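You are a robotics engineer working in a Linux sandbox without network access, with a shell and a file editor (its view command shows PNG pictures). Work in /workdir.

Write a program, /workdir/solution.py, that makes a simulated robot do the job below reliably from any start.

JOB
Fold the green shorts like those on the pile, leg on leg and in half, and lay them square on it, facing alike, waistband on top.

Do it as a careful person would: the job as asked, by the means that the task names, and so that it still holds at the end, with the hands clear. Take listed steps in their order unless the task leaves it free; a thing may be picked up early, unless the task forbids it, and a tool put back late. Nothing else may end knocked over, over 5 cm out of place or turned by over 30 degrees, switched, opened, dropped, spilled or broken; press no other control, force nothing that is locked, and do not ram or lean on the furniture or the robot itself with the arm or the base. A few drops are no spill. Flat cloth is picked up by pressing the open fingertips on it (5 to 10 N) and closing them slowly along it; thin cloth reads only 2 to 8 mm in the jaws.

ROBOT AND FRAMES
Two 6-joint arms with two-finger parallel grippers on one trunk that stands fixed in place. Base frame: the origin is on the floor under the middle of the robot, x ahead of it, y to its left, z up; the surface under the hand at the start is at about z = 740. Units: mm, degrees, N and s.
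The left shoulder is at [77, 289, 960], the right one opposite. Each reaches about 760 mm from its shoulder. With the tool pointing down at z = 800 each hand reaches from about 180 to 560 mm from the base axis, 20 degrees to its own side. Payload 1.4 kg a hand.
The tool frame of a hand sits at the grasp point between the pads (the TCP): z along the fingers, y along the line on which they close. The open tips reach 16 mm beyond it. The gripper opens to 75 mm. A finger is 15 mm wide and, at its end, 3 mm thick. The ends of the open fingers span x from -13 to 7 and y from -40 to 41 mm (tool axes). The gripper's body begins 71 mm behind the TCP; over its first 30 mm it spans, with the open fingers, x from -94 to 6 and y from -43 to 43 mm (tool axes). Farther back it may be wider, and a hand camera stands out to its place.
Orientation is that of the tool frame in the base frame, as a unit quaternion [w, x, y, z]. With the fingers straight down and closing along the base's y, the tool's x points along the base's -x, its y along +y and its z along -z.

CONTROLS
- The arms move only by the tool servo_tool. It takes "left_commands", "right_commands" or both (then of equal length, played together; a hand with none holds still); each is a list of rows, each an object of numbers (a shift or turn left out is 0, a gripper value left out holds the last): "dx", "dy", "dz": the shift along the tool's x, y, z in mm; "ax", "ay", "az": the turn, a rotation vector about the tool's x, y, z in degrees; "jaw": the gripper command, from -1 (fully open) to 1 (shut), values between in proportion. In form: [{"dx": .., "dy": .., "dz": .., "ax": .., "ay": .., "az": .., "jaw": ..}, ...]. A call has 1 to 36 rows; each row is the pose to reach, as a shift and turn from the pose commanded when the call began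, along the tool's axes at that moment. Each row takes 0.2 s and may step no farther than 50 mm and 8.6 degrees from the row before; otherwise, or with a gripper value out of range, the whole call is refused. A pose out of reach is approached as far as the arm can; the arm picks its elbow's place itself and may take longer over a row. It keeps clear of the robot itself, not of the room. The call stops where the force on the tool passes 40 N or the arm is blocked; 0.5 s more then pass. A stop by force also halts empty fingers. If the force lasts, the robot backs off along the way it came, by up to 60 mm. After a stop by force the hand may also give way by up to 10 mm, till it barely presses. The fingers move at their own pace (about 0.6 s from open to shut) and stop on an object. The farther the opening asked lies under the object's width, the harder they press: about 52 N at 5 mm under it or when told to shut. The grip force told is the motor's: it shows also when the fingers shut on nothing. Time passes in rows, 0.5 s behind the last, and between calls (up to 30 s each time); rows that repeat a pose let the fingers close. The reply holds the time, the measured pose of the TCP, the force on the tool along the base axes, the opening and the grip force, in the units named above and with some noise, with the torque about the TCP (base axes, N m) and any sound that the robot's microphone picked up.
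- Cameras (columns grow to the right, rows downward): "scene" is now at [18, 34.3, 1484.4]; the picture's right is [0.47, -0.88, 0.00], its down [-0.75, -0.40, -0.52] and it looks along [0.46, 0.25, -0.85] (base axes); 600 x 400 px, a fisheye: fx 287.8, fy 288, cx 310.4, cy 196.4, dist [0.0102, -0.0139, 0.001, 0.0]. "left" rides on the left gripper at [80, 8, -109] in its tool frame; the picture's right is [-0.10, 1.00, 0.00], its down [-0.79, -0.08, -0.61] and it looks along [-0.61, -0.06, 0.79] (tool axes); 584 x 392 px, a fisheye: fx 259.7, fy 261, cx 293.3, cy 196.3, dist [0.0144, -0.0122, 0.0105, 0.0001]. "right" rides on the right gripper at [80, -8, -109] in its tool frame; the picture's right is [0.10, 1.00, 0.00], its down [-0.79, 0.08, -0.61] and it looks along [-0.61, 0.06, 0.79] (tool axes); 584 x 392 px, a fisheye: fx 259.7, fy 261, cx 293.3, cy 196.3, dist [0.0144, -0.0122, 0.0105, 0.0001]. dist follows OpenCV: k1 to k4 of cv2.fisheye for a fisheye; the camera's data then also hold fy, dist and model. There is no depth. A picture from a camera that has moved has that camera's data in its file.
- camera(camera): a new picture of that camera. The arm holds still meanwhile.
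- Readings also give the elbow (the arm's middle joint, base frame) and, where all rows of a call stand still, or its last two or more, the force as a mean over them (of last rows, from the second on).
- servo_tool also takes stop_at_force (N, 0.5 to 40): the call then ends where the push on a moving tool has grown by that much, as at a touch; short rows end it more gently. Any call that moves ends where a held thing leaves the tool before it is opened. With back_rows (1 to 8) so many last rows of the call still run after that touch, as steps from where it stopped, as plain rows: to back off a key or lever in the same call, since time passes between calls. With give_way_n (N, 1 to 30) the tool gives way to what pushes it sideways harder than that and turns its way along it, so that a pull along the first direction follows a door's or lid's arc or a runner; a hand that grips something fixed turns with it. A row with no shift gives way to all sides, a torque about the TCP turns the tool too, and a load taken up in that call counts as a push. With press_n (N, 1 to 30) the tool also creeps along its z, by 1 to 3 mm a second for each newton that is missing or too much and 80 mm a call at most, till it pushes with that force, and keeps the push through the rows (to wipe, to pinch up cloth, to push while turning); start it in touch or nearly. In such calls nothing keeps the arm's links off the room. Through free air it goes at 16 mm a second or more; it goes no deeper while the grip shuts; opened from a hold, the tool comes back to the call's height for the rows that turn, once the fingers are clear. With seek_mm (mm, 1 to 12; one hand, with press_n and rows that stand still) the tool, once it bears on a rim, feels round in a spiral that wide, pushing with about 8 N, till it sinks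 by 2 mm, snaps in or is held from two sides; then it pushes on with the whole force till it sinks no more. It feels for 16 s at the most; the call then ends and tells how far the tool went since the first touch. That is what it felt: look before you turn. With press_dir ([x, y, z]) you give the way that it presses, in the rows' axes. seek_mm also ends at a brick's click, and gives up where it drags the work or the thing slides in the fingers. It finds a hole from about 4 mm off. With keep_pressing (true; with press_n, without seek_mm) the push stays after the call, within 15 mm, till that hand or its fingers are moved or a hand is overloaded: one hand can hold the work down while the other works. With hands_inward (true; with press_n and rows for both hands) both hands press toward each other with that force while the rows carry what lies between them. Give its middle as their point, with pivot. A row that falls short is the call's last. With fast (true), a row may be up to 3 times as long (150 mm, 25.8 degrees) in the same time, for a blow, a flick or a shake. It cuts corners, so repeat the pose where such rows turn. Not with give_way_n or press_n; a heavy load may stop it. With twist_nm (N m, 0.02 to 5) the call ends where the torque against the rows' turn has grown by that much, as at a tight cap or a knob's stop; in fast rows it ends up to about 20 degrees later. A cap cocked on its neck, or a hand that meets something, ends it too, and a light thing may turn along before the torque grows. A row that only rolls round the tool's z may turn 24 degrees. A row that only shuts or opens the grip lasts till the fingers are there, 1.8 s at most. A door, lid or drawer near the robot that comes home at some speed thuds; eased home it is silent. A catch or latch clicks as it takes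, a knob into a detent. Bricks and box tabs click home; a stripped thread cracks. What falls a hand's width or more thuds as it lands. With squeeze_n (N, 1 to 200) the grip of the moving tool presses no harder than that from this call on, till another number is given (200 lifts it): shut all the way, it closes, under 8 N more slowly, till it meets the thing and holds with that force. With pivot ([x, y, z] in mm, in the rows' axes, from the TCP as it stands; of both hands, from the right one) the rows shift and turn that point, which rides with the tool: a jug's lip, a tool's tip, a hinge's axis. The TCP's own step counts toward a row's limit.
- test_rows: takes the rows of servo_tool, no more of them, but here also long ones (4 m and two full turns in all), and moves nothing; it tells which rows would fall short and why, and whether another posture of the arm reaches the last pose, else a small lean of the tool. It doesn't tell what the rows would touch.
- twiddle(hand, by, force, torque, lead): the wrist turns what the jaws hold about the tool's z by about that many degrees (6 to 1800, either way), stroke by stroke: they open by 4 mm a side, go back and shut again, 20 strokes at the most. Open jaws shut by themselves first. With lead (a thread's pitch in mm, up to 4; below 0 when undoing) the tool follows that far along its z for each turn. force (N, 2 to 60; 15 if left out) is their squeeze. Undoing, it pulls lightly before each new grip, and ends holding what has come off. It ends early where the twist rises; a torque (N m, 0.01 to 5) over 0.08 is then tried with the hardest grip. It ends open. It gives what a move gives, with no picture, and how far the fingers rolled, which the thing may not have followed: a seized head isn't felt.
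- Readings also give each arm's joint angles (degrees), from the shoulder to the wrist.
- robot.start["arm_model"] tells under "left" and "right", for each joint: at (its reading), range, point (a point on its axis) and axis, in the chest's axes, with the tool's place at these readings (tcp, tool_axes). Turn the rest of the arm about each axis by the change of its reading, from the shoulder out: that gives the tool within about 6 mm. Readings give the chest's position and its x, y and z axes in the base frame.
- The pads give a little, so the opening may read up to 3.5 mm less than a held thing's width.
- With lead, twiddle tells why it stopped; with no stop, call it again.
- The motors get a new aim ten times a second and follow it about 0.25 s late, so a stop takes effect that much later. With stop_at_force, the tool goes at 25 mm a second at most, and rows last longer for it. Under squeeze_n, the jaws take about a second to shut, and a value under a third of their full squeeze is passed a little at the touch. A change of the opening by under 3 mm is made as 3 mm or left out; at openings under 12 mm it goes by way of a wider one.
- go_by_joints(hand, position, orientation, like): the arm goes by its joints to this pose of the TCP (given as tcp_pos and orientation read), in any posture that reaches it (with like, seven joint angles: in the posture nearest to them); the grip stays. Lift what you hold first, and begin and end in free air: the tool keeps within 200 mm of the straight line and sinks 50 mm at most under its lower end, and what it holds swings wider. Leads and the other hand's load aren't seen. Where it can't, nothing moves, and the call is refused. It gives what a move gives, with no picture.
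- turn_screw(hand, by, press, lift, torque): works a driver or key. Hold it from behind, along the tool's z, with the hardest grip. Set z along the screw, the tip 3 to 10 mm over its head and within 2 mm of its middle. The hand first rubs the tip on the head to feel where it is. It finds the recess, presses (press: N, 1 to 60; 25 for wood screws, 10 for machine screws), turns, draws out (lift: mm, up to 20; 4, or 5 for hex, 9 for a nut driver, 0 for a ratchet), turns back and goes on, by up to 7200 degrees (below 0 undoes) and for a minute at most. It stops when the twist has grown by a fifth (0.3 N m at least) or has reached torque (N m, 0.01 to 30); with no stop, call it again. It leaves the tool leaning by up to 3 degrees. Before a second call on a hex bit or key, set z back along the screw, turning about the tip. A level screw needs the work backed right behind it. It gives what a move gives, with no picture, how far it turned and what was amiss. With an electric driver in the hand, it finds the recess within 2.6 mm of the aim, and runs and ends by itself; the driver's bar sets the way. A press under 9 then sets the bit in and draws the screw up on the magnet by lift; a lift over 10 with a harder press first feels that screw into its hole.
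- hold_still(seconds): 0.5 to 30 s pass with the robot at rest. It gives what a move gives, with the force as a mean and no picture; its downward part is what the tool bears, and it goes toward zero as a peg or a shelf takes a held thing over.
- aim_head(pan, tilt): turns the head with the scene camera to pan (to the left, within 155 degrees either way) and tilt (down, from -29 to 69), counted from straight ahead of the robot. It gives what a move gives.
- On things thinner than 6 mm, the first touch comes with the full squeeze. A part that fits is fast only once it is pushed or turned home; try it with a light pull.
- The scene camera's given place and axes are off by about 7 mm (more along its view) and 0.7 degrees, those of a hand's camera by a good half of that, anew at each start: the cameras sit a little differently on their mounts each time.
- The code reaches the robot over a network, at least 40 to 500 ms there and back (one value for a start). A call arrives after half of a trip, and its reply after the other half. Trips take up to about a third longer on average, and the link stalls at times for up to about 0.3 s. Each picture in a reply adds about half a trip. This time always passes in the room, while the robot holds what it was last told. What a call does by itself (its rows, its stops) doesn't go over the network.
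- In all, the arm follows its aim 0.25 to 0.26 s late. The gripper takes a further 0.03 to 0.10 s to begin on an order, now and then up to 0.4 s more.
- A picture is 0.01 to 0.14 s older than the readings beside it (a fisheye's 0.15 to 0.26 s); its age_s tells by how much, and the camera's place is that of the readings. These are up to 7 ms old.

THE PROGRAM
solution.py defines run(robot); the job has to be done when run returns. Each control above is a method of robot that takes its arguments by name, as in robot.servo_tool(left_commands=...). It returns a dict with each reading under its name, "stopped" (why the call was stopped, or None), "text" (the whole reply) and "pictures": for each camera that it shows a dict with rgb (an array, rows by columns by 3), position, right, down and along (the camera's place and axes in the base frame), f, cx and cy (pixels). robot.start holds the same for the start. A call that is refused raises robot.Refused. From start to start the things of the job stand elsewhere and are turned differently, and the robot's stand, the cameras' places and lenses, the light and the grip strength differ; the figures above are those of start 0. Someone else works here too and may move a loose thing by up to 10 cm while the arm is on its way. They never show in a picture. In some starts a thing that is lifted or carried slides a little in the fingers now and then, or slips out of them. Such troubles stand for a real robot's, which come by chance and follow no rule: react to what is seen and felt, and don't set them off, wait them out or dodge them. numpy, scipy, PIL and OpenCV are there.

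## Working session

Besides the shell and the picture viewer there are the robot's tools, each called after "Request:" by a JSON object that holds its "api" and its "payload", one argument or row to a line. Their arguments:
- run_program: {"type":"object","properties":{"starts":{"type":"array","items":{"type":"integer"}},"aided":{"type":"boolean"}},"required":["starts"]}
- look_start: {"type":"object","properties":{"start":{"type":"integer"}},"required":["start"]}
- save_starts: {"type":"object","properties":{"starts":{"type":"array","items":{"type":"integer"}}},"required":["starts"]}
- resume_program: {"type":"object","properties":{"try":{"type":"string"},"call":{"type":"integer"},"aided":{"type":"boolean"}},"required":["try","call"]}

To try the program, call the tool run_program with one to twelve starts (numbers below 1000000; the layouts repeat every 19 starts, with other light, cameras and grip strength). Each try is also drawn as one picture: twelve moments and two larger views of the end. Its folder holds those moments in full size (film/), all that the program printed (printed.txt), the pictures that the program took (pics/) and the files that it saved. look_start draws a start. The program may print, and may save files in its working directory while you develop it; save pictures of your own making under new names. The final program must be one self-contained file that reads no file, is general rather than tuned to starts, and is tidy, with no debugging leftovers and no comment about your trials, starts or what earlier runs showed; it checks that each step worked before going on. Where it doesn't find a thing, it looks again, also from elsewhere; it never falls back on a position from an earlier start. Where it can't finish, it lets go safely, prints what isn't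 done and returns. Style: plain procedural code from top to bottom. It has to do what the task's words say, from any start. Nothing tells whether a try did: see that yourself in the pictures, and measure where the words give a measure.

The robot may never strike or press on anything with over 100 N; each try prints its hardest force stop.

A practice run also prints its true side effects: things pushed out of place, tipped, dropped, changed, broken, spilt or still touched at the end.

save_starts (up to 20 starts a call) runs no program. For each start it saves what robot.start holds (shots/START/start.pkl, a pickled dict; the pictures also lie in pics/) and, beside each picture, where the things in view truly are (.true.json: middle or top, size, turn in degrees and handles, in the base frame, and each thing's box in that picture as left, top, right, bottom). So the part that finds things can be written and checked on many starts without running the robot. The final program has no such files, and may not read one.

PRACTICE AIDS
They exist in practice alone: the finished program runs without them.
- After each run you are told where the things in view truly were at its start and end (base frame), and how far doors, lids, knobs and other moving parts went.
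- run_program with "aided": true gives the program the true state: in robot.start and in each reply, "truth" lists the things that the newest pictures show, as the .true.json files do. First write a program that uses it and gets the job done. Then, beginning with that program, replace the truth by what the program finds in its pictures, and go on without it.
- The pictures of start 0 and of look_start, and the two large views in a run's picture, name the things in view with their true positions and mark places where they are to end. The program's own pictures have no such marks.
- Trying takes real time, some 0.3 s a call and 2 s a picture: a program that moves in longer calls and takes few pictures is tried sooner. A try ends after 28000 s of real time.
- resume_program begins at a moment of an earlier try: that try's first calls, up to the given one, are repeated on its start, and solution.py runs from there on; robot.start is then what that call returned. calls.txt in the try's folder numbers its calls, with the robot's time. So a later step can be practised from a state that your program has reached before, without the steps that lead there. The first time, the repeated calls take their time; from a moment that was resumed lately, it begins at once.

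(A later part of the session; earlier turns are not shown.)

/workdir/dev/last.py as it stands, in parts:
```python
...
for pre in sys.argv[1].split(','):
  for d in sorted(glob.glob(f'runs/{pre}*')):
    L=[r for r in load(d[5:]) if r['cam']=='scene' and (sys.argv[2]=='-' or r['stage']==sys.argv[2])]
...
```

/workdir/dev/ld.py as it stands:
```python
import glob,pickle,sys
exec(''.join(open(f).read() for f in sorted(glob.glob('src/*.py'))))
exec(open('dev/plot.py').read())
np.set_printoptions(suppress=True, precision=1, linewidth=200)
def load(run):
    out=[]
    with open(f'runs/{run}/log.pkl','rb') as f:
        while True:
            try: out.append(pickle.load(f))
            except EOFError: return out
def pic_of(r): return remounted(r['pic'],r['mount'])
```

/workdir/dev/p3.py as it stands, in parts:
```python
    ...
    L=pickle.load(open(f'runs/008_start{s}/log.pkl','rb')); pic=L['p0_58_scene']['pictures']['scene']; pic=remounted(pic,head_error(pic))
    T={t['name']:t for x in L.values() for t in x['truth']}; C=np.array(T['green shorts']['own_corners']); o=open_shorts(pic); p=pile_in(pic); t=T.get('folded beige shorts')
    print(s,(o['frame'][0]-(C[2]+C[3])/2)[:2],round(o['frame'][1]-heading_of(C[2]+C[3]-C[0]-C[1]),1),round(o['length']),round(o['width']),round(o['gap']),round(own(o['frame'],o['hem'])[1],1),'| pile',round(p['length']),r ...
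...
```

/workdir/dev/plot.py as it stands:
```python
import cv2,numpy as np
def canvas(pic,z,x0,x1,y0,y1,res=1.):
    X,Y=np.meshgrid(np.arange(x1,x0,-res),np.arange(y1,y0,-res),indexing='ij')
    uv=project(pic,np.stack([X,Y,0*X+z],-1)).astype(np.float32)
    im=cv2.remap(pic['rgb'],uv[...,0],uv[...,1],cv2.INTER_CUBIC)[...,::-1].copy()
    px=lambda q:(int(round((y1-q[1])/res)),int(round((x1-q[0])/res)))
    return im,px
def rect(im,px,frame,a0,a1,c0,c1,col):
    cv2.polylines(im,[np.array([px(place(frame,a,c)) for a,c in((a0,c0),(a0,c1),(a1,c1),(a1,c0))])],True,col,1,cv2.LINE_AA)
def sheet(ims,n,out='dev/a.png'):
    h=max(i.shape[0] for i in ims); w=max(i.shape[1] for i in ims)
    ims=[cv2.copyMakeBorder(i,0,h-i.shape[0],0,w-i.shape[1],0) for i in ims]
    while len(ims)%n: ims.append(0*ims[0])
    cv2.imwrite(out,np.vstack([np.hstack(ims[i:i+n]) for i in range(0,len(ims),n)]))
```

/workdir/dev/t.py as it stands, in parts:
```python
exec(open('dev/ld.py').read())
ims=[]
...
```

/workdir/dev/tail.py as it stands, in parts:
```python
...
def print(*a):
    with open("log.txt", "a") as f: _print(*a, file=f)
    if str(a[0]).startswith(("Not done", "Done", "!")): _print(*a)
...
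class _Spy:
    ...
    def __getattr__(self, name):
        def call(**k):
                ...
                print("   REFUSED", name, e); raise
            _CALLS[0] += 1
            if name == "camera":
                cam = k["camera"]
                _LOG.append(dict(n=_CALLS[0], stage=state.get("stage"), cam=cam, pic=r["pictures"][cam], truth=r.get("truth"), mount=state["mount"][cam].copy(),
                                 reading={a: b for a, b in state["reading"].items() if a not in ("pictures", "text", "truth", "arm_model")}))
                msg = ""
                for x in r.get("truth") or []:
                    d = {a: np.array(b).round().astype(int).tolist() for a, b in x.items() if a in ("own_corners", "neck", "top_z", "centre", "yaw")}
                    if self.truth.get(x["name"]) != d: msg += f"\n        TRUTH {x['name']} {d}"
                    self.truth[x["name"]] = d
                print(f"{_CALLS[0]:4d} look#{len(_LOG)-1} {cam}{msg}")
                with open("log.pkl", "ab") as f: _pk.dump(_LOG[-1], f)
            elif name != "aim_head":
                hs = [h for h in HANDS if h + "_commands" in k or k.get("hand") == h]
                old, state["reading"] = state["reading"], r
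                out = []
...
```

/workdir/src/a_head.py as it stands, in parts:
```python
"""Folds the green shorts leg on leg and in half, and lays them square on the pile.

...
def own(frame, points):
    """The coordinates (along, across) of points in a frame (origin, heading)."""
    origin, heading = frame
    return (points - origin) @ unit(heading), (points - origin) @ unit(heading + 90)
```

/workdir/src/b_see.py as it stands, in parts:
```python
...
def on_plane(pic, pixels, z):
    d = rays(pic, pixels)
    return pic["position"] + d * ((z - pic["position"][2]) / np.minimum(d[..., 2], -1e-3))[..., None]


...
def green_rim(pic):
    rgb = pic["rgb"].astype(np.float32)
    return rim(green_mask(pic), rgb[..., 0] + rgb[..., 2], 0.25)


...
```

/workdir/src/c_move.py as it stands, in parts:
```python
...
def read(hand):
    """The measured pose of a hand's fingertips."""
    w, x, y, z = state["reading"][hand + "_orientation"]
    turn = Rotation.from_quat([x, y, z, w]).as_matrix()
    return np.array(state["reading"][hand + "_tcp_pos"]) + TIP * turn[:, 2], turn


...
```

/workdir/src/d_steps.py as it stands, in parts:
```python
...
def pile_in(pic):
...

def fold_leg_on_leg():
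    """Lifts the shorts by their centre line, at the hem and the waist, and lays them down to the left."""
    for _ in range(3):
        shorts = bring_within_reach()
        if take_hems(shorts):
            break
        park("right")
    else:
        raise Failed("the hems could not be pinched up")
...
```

```bash
cd /workdir; cat > dev/fin.py <<'E'
# fin.py RUNPREFIX ncols : last head picture round the pile, with the pile's true outline
exec(open('dev/ld.py').read())
ims=[]; n=int(sys.argv[2])
for pre in sys.argv[1].split(','):
  for d in sorted(glob.glob(f'runs/{pre}*')):
    L=[r for r in load(d[5:]) if r['cam']=='scene']
    r=L[-1]; T={t['name']:t for q in L for t in q['truth'] or []}
    if 'folded beige shorts' in T:
        b=T['folded beige shorts']; fr=(np.array(b['centre'],float),b['yaw']+90)
    else:
        fr=pile_in(pic_of(L[1]))['frame']
    c=fr[0]
    im,px=canvas(pic_of(r),782,c[0]-240,c[0]+240,c[1]-260,c[1]+260,520/(1900//n))
    im=np.clip(im*(215/np.percentile(im,90)),0,255).astype(np.uint8)
    rect(im,px,fr,-139,139,-158.5,158.5,(255,0,255))
    if 'green shorts' in T:
        t=T['green shorts']
        for q,col in zip([*t['own_corners'],t['neck']],[(255,0,0),(0,0,255),(0,0,255),(255,0,0),(0,255,255)]): cv2.circle(im,px(q),3,col,1,cv2.LINE_AA)
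        print(d,'centre',np.array(own(fr,np.array(t['centre'],float))),'corners',np.array(own(fr,np.array([*t['own_corners'],t['neck']],float))).T.round().tolist(),'top',t['top_z'])
    cv2.putText(im,d[5:],(4,14),0,0.5,(0,0,255),1); ims.append(im)
sheet(ims,n)
E
python3 dev/fin.py 043 2
```

```text
runs/043_start1 centre [-30.6  12.4] corners [[26.0, -125.0], [17.0, -137.0], [120.0, -88.0], [130.0, -66.0], [152.0, 104.0]] top 809.0
runs/043_start13 centre [-17.1  10.3] corners [[56.0, -120.0], [44.0, -147.0], [143.0, -64.0], [138.0, -12.0], [147.0, 125.0]] top 812.0
runs/043_start2 centre [-12.6  15.6] corners [[69.0, -121.0], [36.0, -162.0], [139.0, -65.0], [137.0, -28.0], [153.0, 119.0]] top 803.0
runs/043_start8 centre [-29.7  16.9] corners [[38.0, -135.0], [12.0, -152.0], [120.0, -66.0], [120.0, -43.0], [138.0, 128.0]] top 805.0
```

View /workdir/dev/a.png

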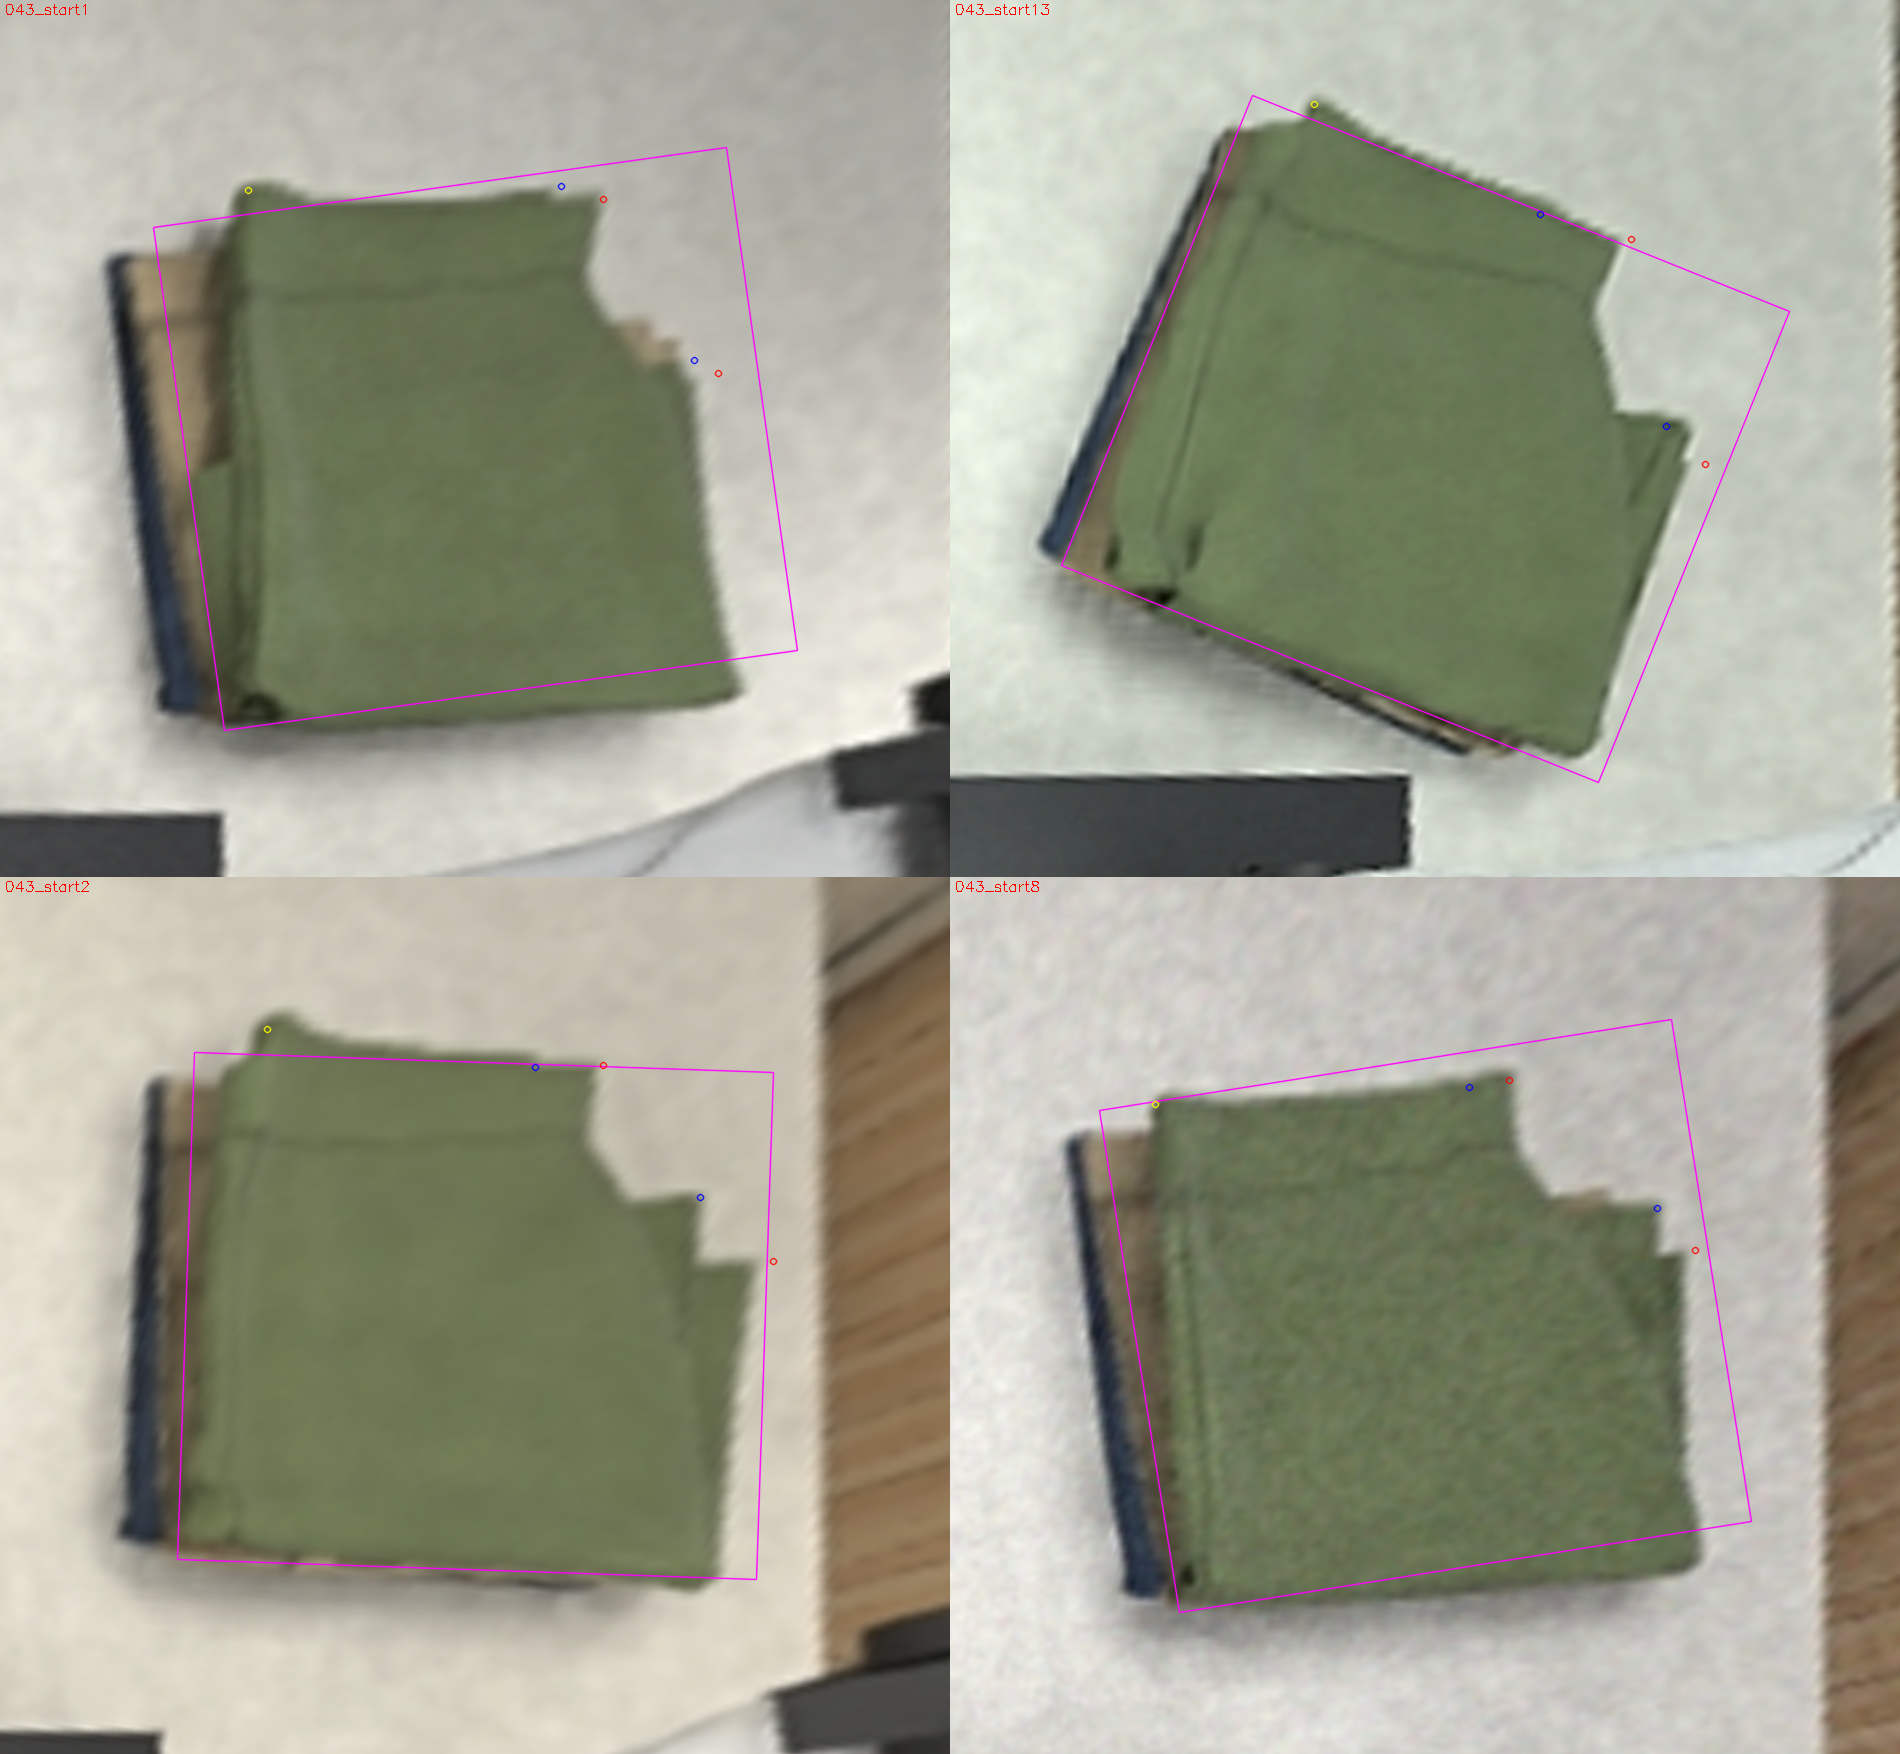

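View /workdir/runs/043_start1/film.png

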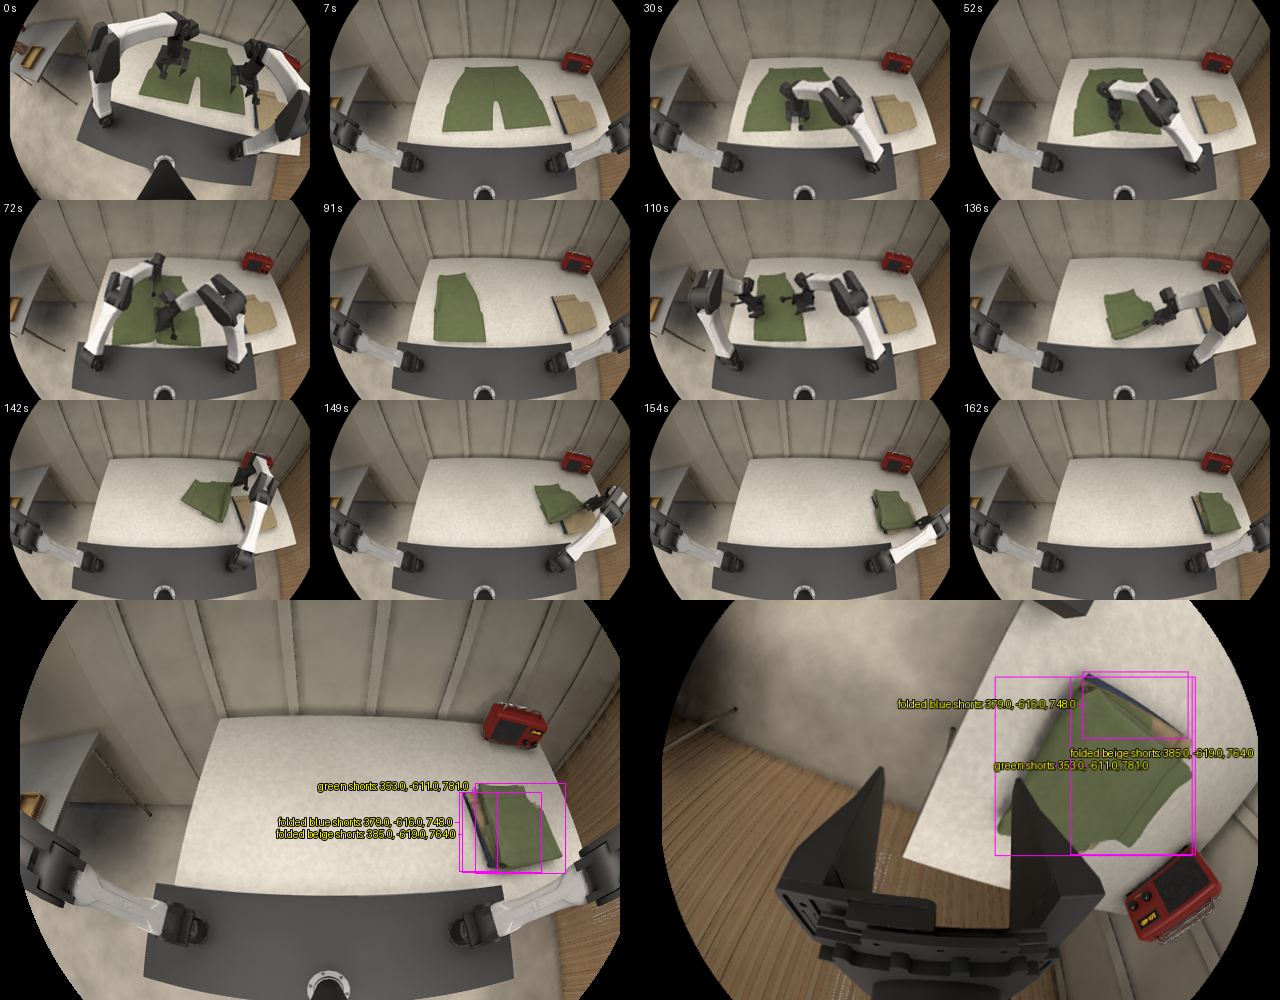

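```bash
cd /workdir && cat runs/043_start1/log.txt | cut -c1-240 | sed -n '/centre_seam/,$p'
```

```text
      centre_seam -9.0
  40 servo t=61.5 [7s] L [628  60 764] [ 1 34  0] F=[-1  1  1] M=0.01 w=49.6 g=0  
  41 servo t=63.5 [13s] L [622  61 742] [ 1 32  1] F=[-5  2 12] M=0.25 w=49.4 g=0  
  42 servo t=64.3 [6s] L [625  62 742] [ 1 33  0] F=[ 0  0 14] M=0.08 w=49.4 g=0  
  43 servo t=65.6 [9s] L [620  63 755] [ 1 33  0] F=[-1  0 -1] M=-0.05 w=49.6 g=0  
  44 servo t=66.6 [8s] L [628  55 766] [ 2 35 -2] F=[ 2  0 -1] M=0.03 w=49.6 g=0  
  45 servo t=68.7 [14s] L [621  58 742] [ 0 32  0] F=[-2  1 11] M=0.00 w=49.6 g=0  
  46 servo t=70.5 [14s] L [624  54 743] [ 0 33 -1] F=[-1  0 15] M=0.04 w=4.5 g=50  
  47 servo t=71.7 [10s] L [627  53 746] [ 1 34 -1] F=[-4  1  4] M=0.03 w=4.3 g=50  
  48 servo t=74.9 [23s] L [616  22 967] [ 6 49 -2] F=[-1  1 -1] M=0.08 w=4.1 g=50 | R [ 275  -54 1025] [12 -4 27] F=[-1  0 -3] M=-0.01 w=4.1 g=16  
  49 servo t=80.6 [36s] L [612 299 767] [ 10  29 -30] F=[-2 -1  1] M=-0.00 w=4.1 g=50 | R [266 240 771] [10 -3 25] F=[ 0 -1  0] M=0.08 w=4.1 g=16  
  50 servo t=81.6 [7s] L [612 300 768] [ 10  29 -30] F=[-2  0  0] M=-0.00 w=36.1 g=0 | R [267 243 771] [10 -3 25] F=[-1 -1  1] M=0.05 w=36.1 g=0  
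  51 servo t=84.0 [9s] L [610 339 837] [  9  29 -10] F=[-1  0  0] M=0.00 w=36.1 g=0 | R [260 265 840] [ 9  8 25] F=[3 6 0] M=0.01 w=36.1 g=0  
  52 servo t=91.0 [8s] L [ 92 592 996] [75  0 -1] F=[1 1 1] M=0.04 w=75.0 g=0 | R [  94 -594  996] [-75   0   0] F=[ 0 -3  1] M=-0.00 w=75.0 g=0  
  53 look#10 scene
        TRUTH green shorts {'centre': [451, 178, 746], 'top_z': 767, 'own_corners': [[222, 5, 741], [221, -10, 745], [692, 133, 767], [692, 144, 748]], 'neck': [678, 323, 756]}
      leg_on_leg_in {'frame': [[668.2, 323.6, 0.0], 5.5], 'length': 475.1, 'width': 288.4}
  54 look#11 scene
      pile_in {'frame': [[385.2, -611.6, 0.0], 8.5], 'length': 269.7, 'width': 298.6}
===== fold_in_half after call 54
  55 servo t=97.1 [6s] L [408 276 858] [-84  18   0] F=[0 0 1] M=0.04 w=75.0 g=0  
  56 servo t=98.4 [2s] L [409 276 828] [-84  18   0] F=[0 0 0] M=0.01 w=70.0 g=0  
  57 look#12 left
      tip_error [11.3, -2.2, 3.2, 0.3, 0.5, -0.9]
  58 servo t=104.4 [6s] R [418  60 860] [-75 -18   1] F=[-3 -3  0] M=-0.06 w=75.0 g=0  
  59 servo t=105.7 [3s] R [421  61 832] [-75 -18   1] F=[3 1 2] M=0.03 w=70.0 g=0  
  60 look#13 right
      tip_error [0.6, -8.0, -7.1, -2.8, 0.3, 3.0]
  61 servo t=107.2 [2s] L [398 279 776] [-85  18   1] F=[0 0 1] M=0.05 w=70.0 g=0 | R [417  73 777] [-75 -18   1] F=[0 1 1] M=0.03 w=70.0 g=0  
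  62 servo t=109.1 [16s] L [388 278 743] [-84  17  -1] F=[-1  0  7] M=-0.23 w=69.8 g=0 | R [413  64 749] [-76 -16  -1] F=[-4 -3 12] M=-0.32 w=69.8 g=0  
  63 servo t=109.9 [9s] L [389 278 743] [-84  17   1] F=[ 1  2 11] M=0.36 w=69.8 g=0 | R [412  67 748] [-75 -17   1] F=[ 2 -1 15] M=0.16 w=69.8 g=0  
  64 servo t=110.8 [8s] L [388 278 743] [-84  17   0] F=[-2  1  9] M=0.08 w=70.0 g=0 | R [412  66 748] [-75 -17   1] F=[ 0 -2 13] M=0.20 w=69.8 g=0  
  65 servo t=112.0 [10s] L [393 277 775] [-84  18   0] F=[ 0  0 -1] M=-0.04 w=70.0 g=0 | R [411  70 768] [-75 -18   1] F=[ 1  1 -1] M=0.00 w=70.0 g=0  
  66 servo t=113.0 [3s] L [404 276 773] [-85  18   1] F=[0 2 1] M=0.04 w=70.0 g=0 | R [417  75 772] [-76 -18   2] F=[ 0 -1  0] M=0.03 w=70.0 g=0  
  67 servo t=114.9 [12s] L [394 276 743] [-84  17  -1] F=[-2  0 10] M=-0.09 w=69.8 g=0 | R [415  66 748] [-76 -16   0] F=[-2 -2 13] M=0.02 w=70.0 g=0  
  68 servo t=117.6 [30s] L [402 276 744] [-84  18   1] F=[-1  0 11] M=-0.07 w=7.8 g=24 | R [419  72 749] [-76 -18   2] F=[-1  0 11] M=0.04 w=7.6 g=30  
  69 servo t=118.6 [11s] L [403 276 745] [-84  18   1] F=[1 1 3] M=-0.03 w=7.5 g=22 | R [419  76 754] [-75 -19   2] F=[1 1 4] M=0.03 w=7.5 g=30  
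  70 servo t=123.1 [36s] L [ 566  147 1038] [-73  12  33] F=[-5  1 -4] M=0.08 w=7.2 g=20 | R [ 628  -52 1046] [-71   5  44] F=[-1  0 -1] M=0.13 w=7.0 g=28  
  71 servo t=128.3 [38s] L [258  43 774] [-73  17   9] F=[ 0 -1  1] M=-0.10 w=7.2 g=20 | R [ 321 -155  774] [-71  -4  11] F=[-1  0  1] M=-0.11 w=6.9 g=27  
  72 servo t=129.3 [9s] L [256  43 773] [-72  17   9] F=[0 1 0] M=-0.05 w=36.1 g=0  
  73 servo t=130.8 [11s] L [225  53 853] [-72  15   7] F=[ 1  0 -2] M=0.01 w=36.1 g=0  
  74 servo t=136.2 [48s] L [ 89 591 999] [75  1  0] F=[ 0 -2 -1] M=0.02 w=75.0 g=0  
===== lay_on_pile after call 74
  75 look#14 scene
        TRUTH green shorts {'centre': [373, -30, 751], 'top_z': 804, 'own_corners': [[474, -139, 754], [468, -162, 742], [553, -58, 765], [548, -46, 747]], 'neck': [508, 127, 758]}
      bundle_in [[[224.7, 65.0, 0.0], 13.5], 289.2]
      plan from [[320.7, -155.4, 0.0], 13.5, [295.7, -707.6, 0.0], 8.5] dist 713 end [[296.0, -708.2, 0.0], 8.7]
  76 servo t=139.3 [23s] R [ 460 -293  832] [-35   0  25] F=[-4  1 -1] M=-0.01 w=6.9 g=27  
  77 look#15 scene
        TRUTH green shorts {'centre': [423, -175, 762], 'top_z': 859, 'own_corners': [[570, -205, 752], [578, -229, 742], [581, -88, 766], [570, -81, 747]], 'neck': [429, 28, 757]}
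      bundle_in [[[248.7, -194.4, -0.0], 51.9], 287.7]
      plan from [[460.1, -293.5, 0.0], 51.9, [305.0, -696.9, 0.0], 8.5] dist 520 end [[305.4, -697.6, 0.0], 8.8]
  78 servo t=142.2 [24s] R [ 530 -418  833] [-31   0  25] F=[-5  3 -1] M=0.02 w=6.9 g=27  
  79 look#16 scene
        TRUTH green shorts {'centre': [486, -300, 762], 'top_z': 860, 'own_corners': [[635, -322, 751], [644, -346, 742], [640, -205, 766], [628, -199, 747]], 'neck': [482, -98, 757]}
        TRUTH radio {'centre': [787, -752, 836], 'yaw': -98}
      bundle_in [[[311.1, -326.5, 0.0], 54.5], 288.4]
      plan from [[529.7, -418.5, 0.0], 54.5, [304.9, -700.8, 0.0], 8.5] dist 371 end [[305.2, -701.5, 0.0], 8.8]
  80 servo t=144.5 [17s] R [ 499 -502  817] [-45  -2  25] F=[ 0  0 -1] M=0.02 w=6.9 g=27  
  81 look#17 scene
        TRUTH green shorts {'centre': [486, -362, 759], 'top_z': 842, 'own_corners': [[625, -417, 753], [629, -440, 742], [658, -305, 766], [648, -295, 747]], 'neck': [531, -163, 758]}
      bundle_in [[[309.3, -346.2, -0.0], 41.2], 288.8]
      plan from [[498.7, -501.7, 0.0], 41.2, [294.7, -712.9, 0.0], 8.5] dist 294 end [[294.9, -713.3, 0.0], 8.7]
  82 servo t=146.8 [16s] R [ 438 -575  833] [-62  -2  25] F=[ 2 -2  0] M=-0.01 w=6.9 g=26  
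  83 look#18 scene
        TRUTH green shorts {'centre': [471, -435, 769], 'top_z': 856, 'own_corners': [[583, -525, 749], [579, -547, 742], [647, -444, 764], [642, -428, 747]], 'neck': [578, -265, 759]}
        TRUTH radio volume knob {'centre': [729, -796, 796]}
        TRUTH radio tuning knob {'centre': [722, -842, 796]}
      bundle_in [[[308.0, -363.4, -0.0], 22.7], 282.0]
      plan from [[438.1, -575.1, 0.0], 22.7, [293.3, -716.9, 0.0], 8.5] dist 206 end [[293.4, -716.9, 0.0], 8.5]
  84 servo t=148.6 [15s] R [ 382 -608  834] [-76  -2  25] F=[ 2 -2 -1] M=-0.02 w=6.9 g=27  
  85 look#19 scene
        TRUTH green shorts {'centre': [448, -476, 775], 'top_z': 856, 'own_corners': [[540, -591, 772], [534, -609, 766], [614, -528, 762], [611, -512, 746]], 'neck': [590, -337, 757]}
      bundle_in [[[305.0, -365.1, -0.0], 9.4], 271.6]
      plan from [[382.1, -608.1, 0.0], 9.4, [292.7, -723.8, 0.0], 8.5] dist 152 end [[292.6, -723.7, 0.0], 8.3]
  86 servo t=149.9 [12s] R [ 349 -625  832] [-84  -2  25] F=[ 2  0 -1] M=0.01 w=6.8 g=26  
  87 look#20 scene
        TRUTH green shorts {'centre': [428, -499, 776], 'top_z': 854, 'own_corners': [[510, -623, 783], [502, -640, 774], [591, -567, 761], [588, -551, 746]], 'neck': [583, -374, 756]}
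      bundle_in [[[295.3, -372.0, -0.0], 3.3], 269.5]
      plan from [[349.5, -625.4, 0.0], 3.3, [296.2, -727.2, 0.0], 8.5] dist 115 end [[296.2, -727.1, 0.0], 8.2]
  88 servo t=151.3 [11s] R [ 328 -657  829] [-85  -1  25] F=[ 0  5 -1] M=-0.04 w=6.8 g=26  
  89 look#21 scene
        TRUTH green shorts {'centre': [409, -530, 780], 'top_z': 851, 'own_corners': [[490, -654, 784], [483, -671, 774], [575, -599, 761], [570, -581, 746]], 'neck': [567, -405, 754]}
      bundle_in [[[276.6, -399.5, -0.0], 2.7], 266.8]
      plan from [[328.1, -657.3, 0.0], 2.7, [296.4, -731.0, 0.0], 8.5] dist 81 end [[296.7, -731.1, 0.0], 8.0]
  90 servo t=152.6 [14s] R [ 309 -690  808] [-85  -2  25] F=[0 6 0] M=-0.04 w=6.9 g=27  
  91 look#22 scene
        TRUTH green shorts {'centre': [395, -557, 780], 'top_z': 831, 'own_corners': [[476, -681, 782], [470, -696, 774], [561, -628, 763], [556, -608, 747]], 'neck': [556, -435, 757]}
      bundle_in [[[270.5, -431.6, -0.0], 14.0], 234.0]
      plan from [[308.8, -690.1, 0.0], 14.0, [232.9, -740.6, 0.0], 8.5] dist 119 end [[234.5, -741.8, 0.0], 6.6]
  92 servo t=154.1 [13s] R [ 271 -697  810] [-84  -2  26] F=[ 3 -4  0] M=0.01 w=6.9 g=27  
  93 look#23 scene
        TRUTH green shorts {'centre': [374, -575, 783], 'top_z': 831, 'own_corners': [[436, -710, 782], [428, -724, 774], [530, -669, 787], [538, -646, 774]], 'neck': [554, -476, 772]}
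      bundle_in [[[252.9, -437.6, -0.0], 2.5], 281.4]
      plan from [[270.6, -696.6, 0.0], 2.5, [264.0, -735.5, 0.0], 8.5] dist 40 end [[265.4, -736.3, 0.0], 7.8]
  94 servo t=155.4 [10s] R [ 264 -739  810] [-82  -1  26] F=[0 6 0] M=-0.00 w=6.9 g=27  
  95 look#24 scene
        TRUTH green shorts {'centre': [356, -608, 783], 'top_z': 832, 'own_corners': [[433, -735, 783], [426, -749, 774], [520, -685, 790], [526, -661, 778]], 'neck': [523, -491, 792]}
      bundle_in [[[228.9, -475.7, -0.0], 1.3], 289.0]
      plan from [[264.1, -738.5, 0.0], 1.3, [287.3, -736.0, 0.0], 8.5] dist 2 end [[264.6, -740.0, 0.0], 1.6]
  96 servo t=156.8 [11s] R [ 262 -738  799] [-82   1  13] F=[0 1 0] M=-0.16 w=6.9 g=26  
  97 servo t=157.8 [9s] R [ 260 -740  798] [-82   1  13] F=[ 0 -3  0] M=-0.06 w=35.9 g=0  
  98 servo t=159.4 [12s] R [ 241 -749  894] [-83   4  13] F=[ 1 -2  0] M=-0.04 w=35.9 g=0  TEXT right hand out of reach, approached as far as the arm can: row 4 (row 4: joint 4 at its end (1 is at the shoulder); short by 8.0 mm and 0.0 degr
  99 servo t=161.3 [2s] R [  91 -596  997] [-75  -1  -1] F=[ 1 -2  1] M=-0.04 w=74.9 g=0  
 100 look#25 scene
        TRUTH green shorts {'centre': [353, -611, 781], 'top_z': 809, 'own_corners': [[428, -739, 783], [421, -752, 774], [516, -689, 790], [523, -666, 778]], 'neck': [521, -495, 792]}
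```

```bash
cd /workdir && cat > dev/stg.py <<'E'
# stg.py RUNPREFIX : per start: after fold 1, after fold 2, last tow picture, end
exec(open('dev/ld.py').read())
ims=[]; W=475
for pre in sys.argv[1].split(','):
  for d in sorted(glob.glob(f'runs/{pre}*')):
    L=[r for r in load(d[5:]) if r['cam']=='scene']
    A=[r for r in L if r['stage']=='fold_leg_on_leg']; B=[r for r in L if r['stage']=='lay_on_pile']
    for r,z in ((A[-1] if A else None,750),(B[0] if B else None,755),(B[-2] if len(B)>1 else None,782),(L[-1],782)):
        if r is None: ims.append(np.zeros((W,W,3),np.uint8)); continue
        p=on_plane(pic_of(r),green_rim(pic_of(r)),z); c=(p.min(0)+p.max(0))/2; h=280 if z==750 else 225
        im,px=canvas(pic_of(r),z,c[0]-h,c[0]+h,c[1]-h,c[1]+h,2*h/W)
        im=np.clip(im*(235/np.percentile(im,90)),0,255).astype(np.uint8)
        for t in r['truth'] or []:
            if 'own_corners' in t:
                for q,col in zip([*t['own_corners'],t['neck']],[(255,0,0),(0,0,255),(0,0,255),(255,0,0),(0,255,255)]): cv2.circle(im,px(q),3,col,1,cv2.LINE_AA)
                cv2.putText(im,f"top {t['top_z']:.0f}",(4,30),0,0.5,(0,0,255),1)
        cv2.putText(im,d[5:],(4,14),0,0.5,(0,0,255),1); ims.append(im)
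sheet(ims,4)
E
python3 dev/stg.py 043
```

```text
(no output)
```

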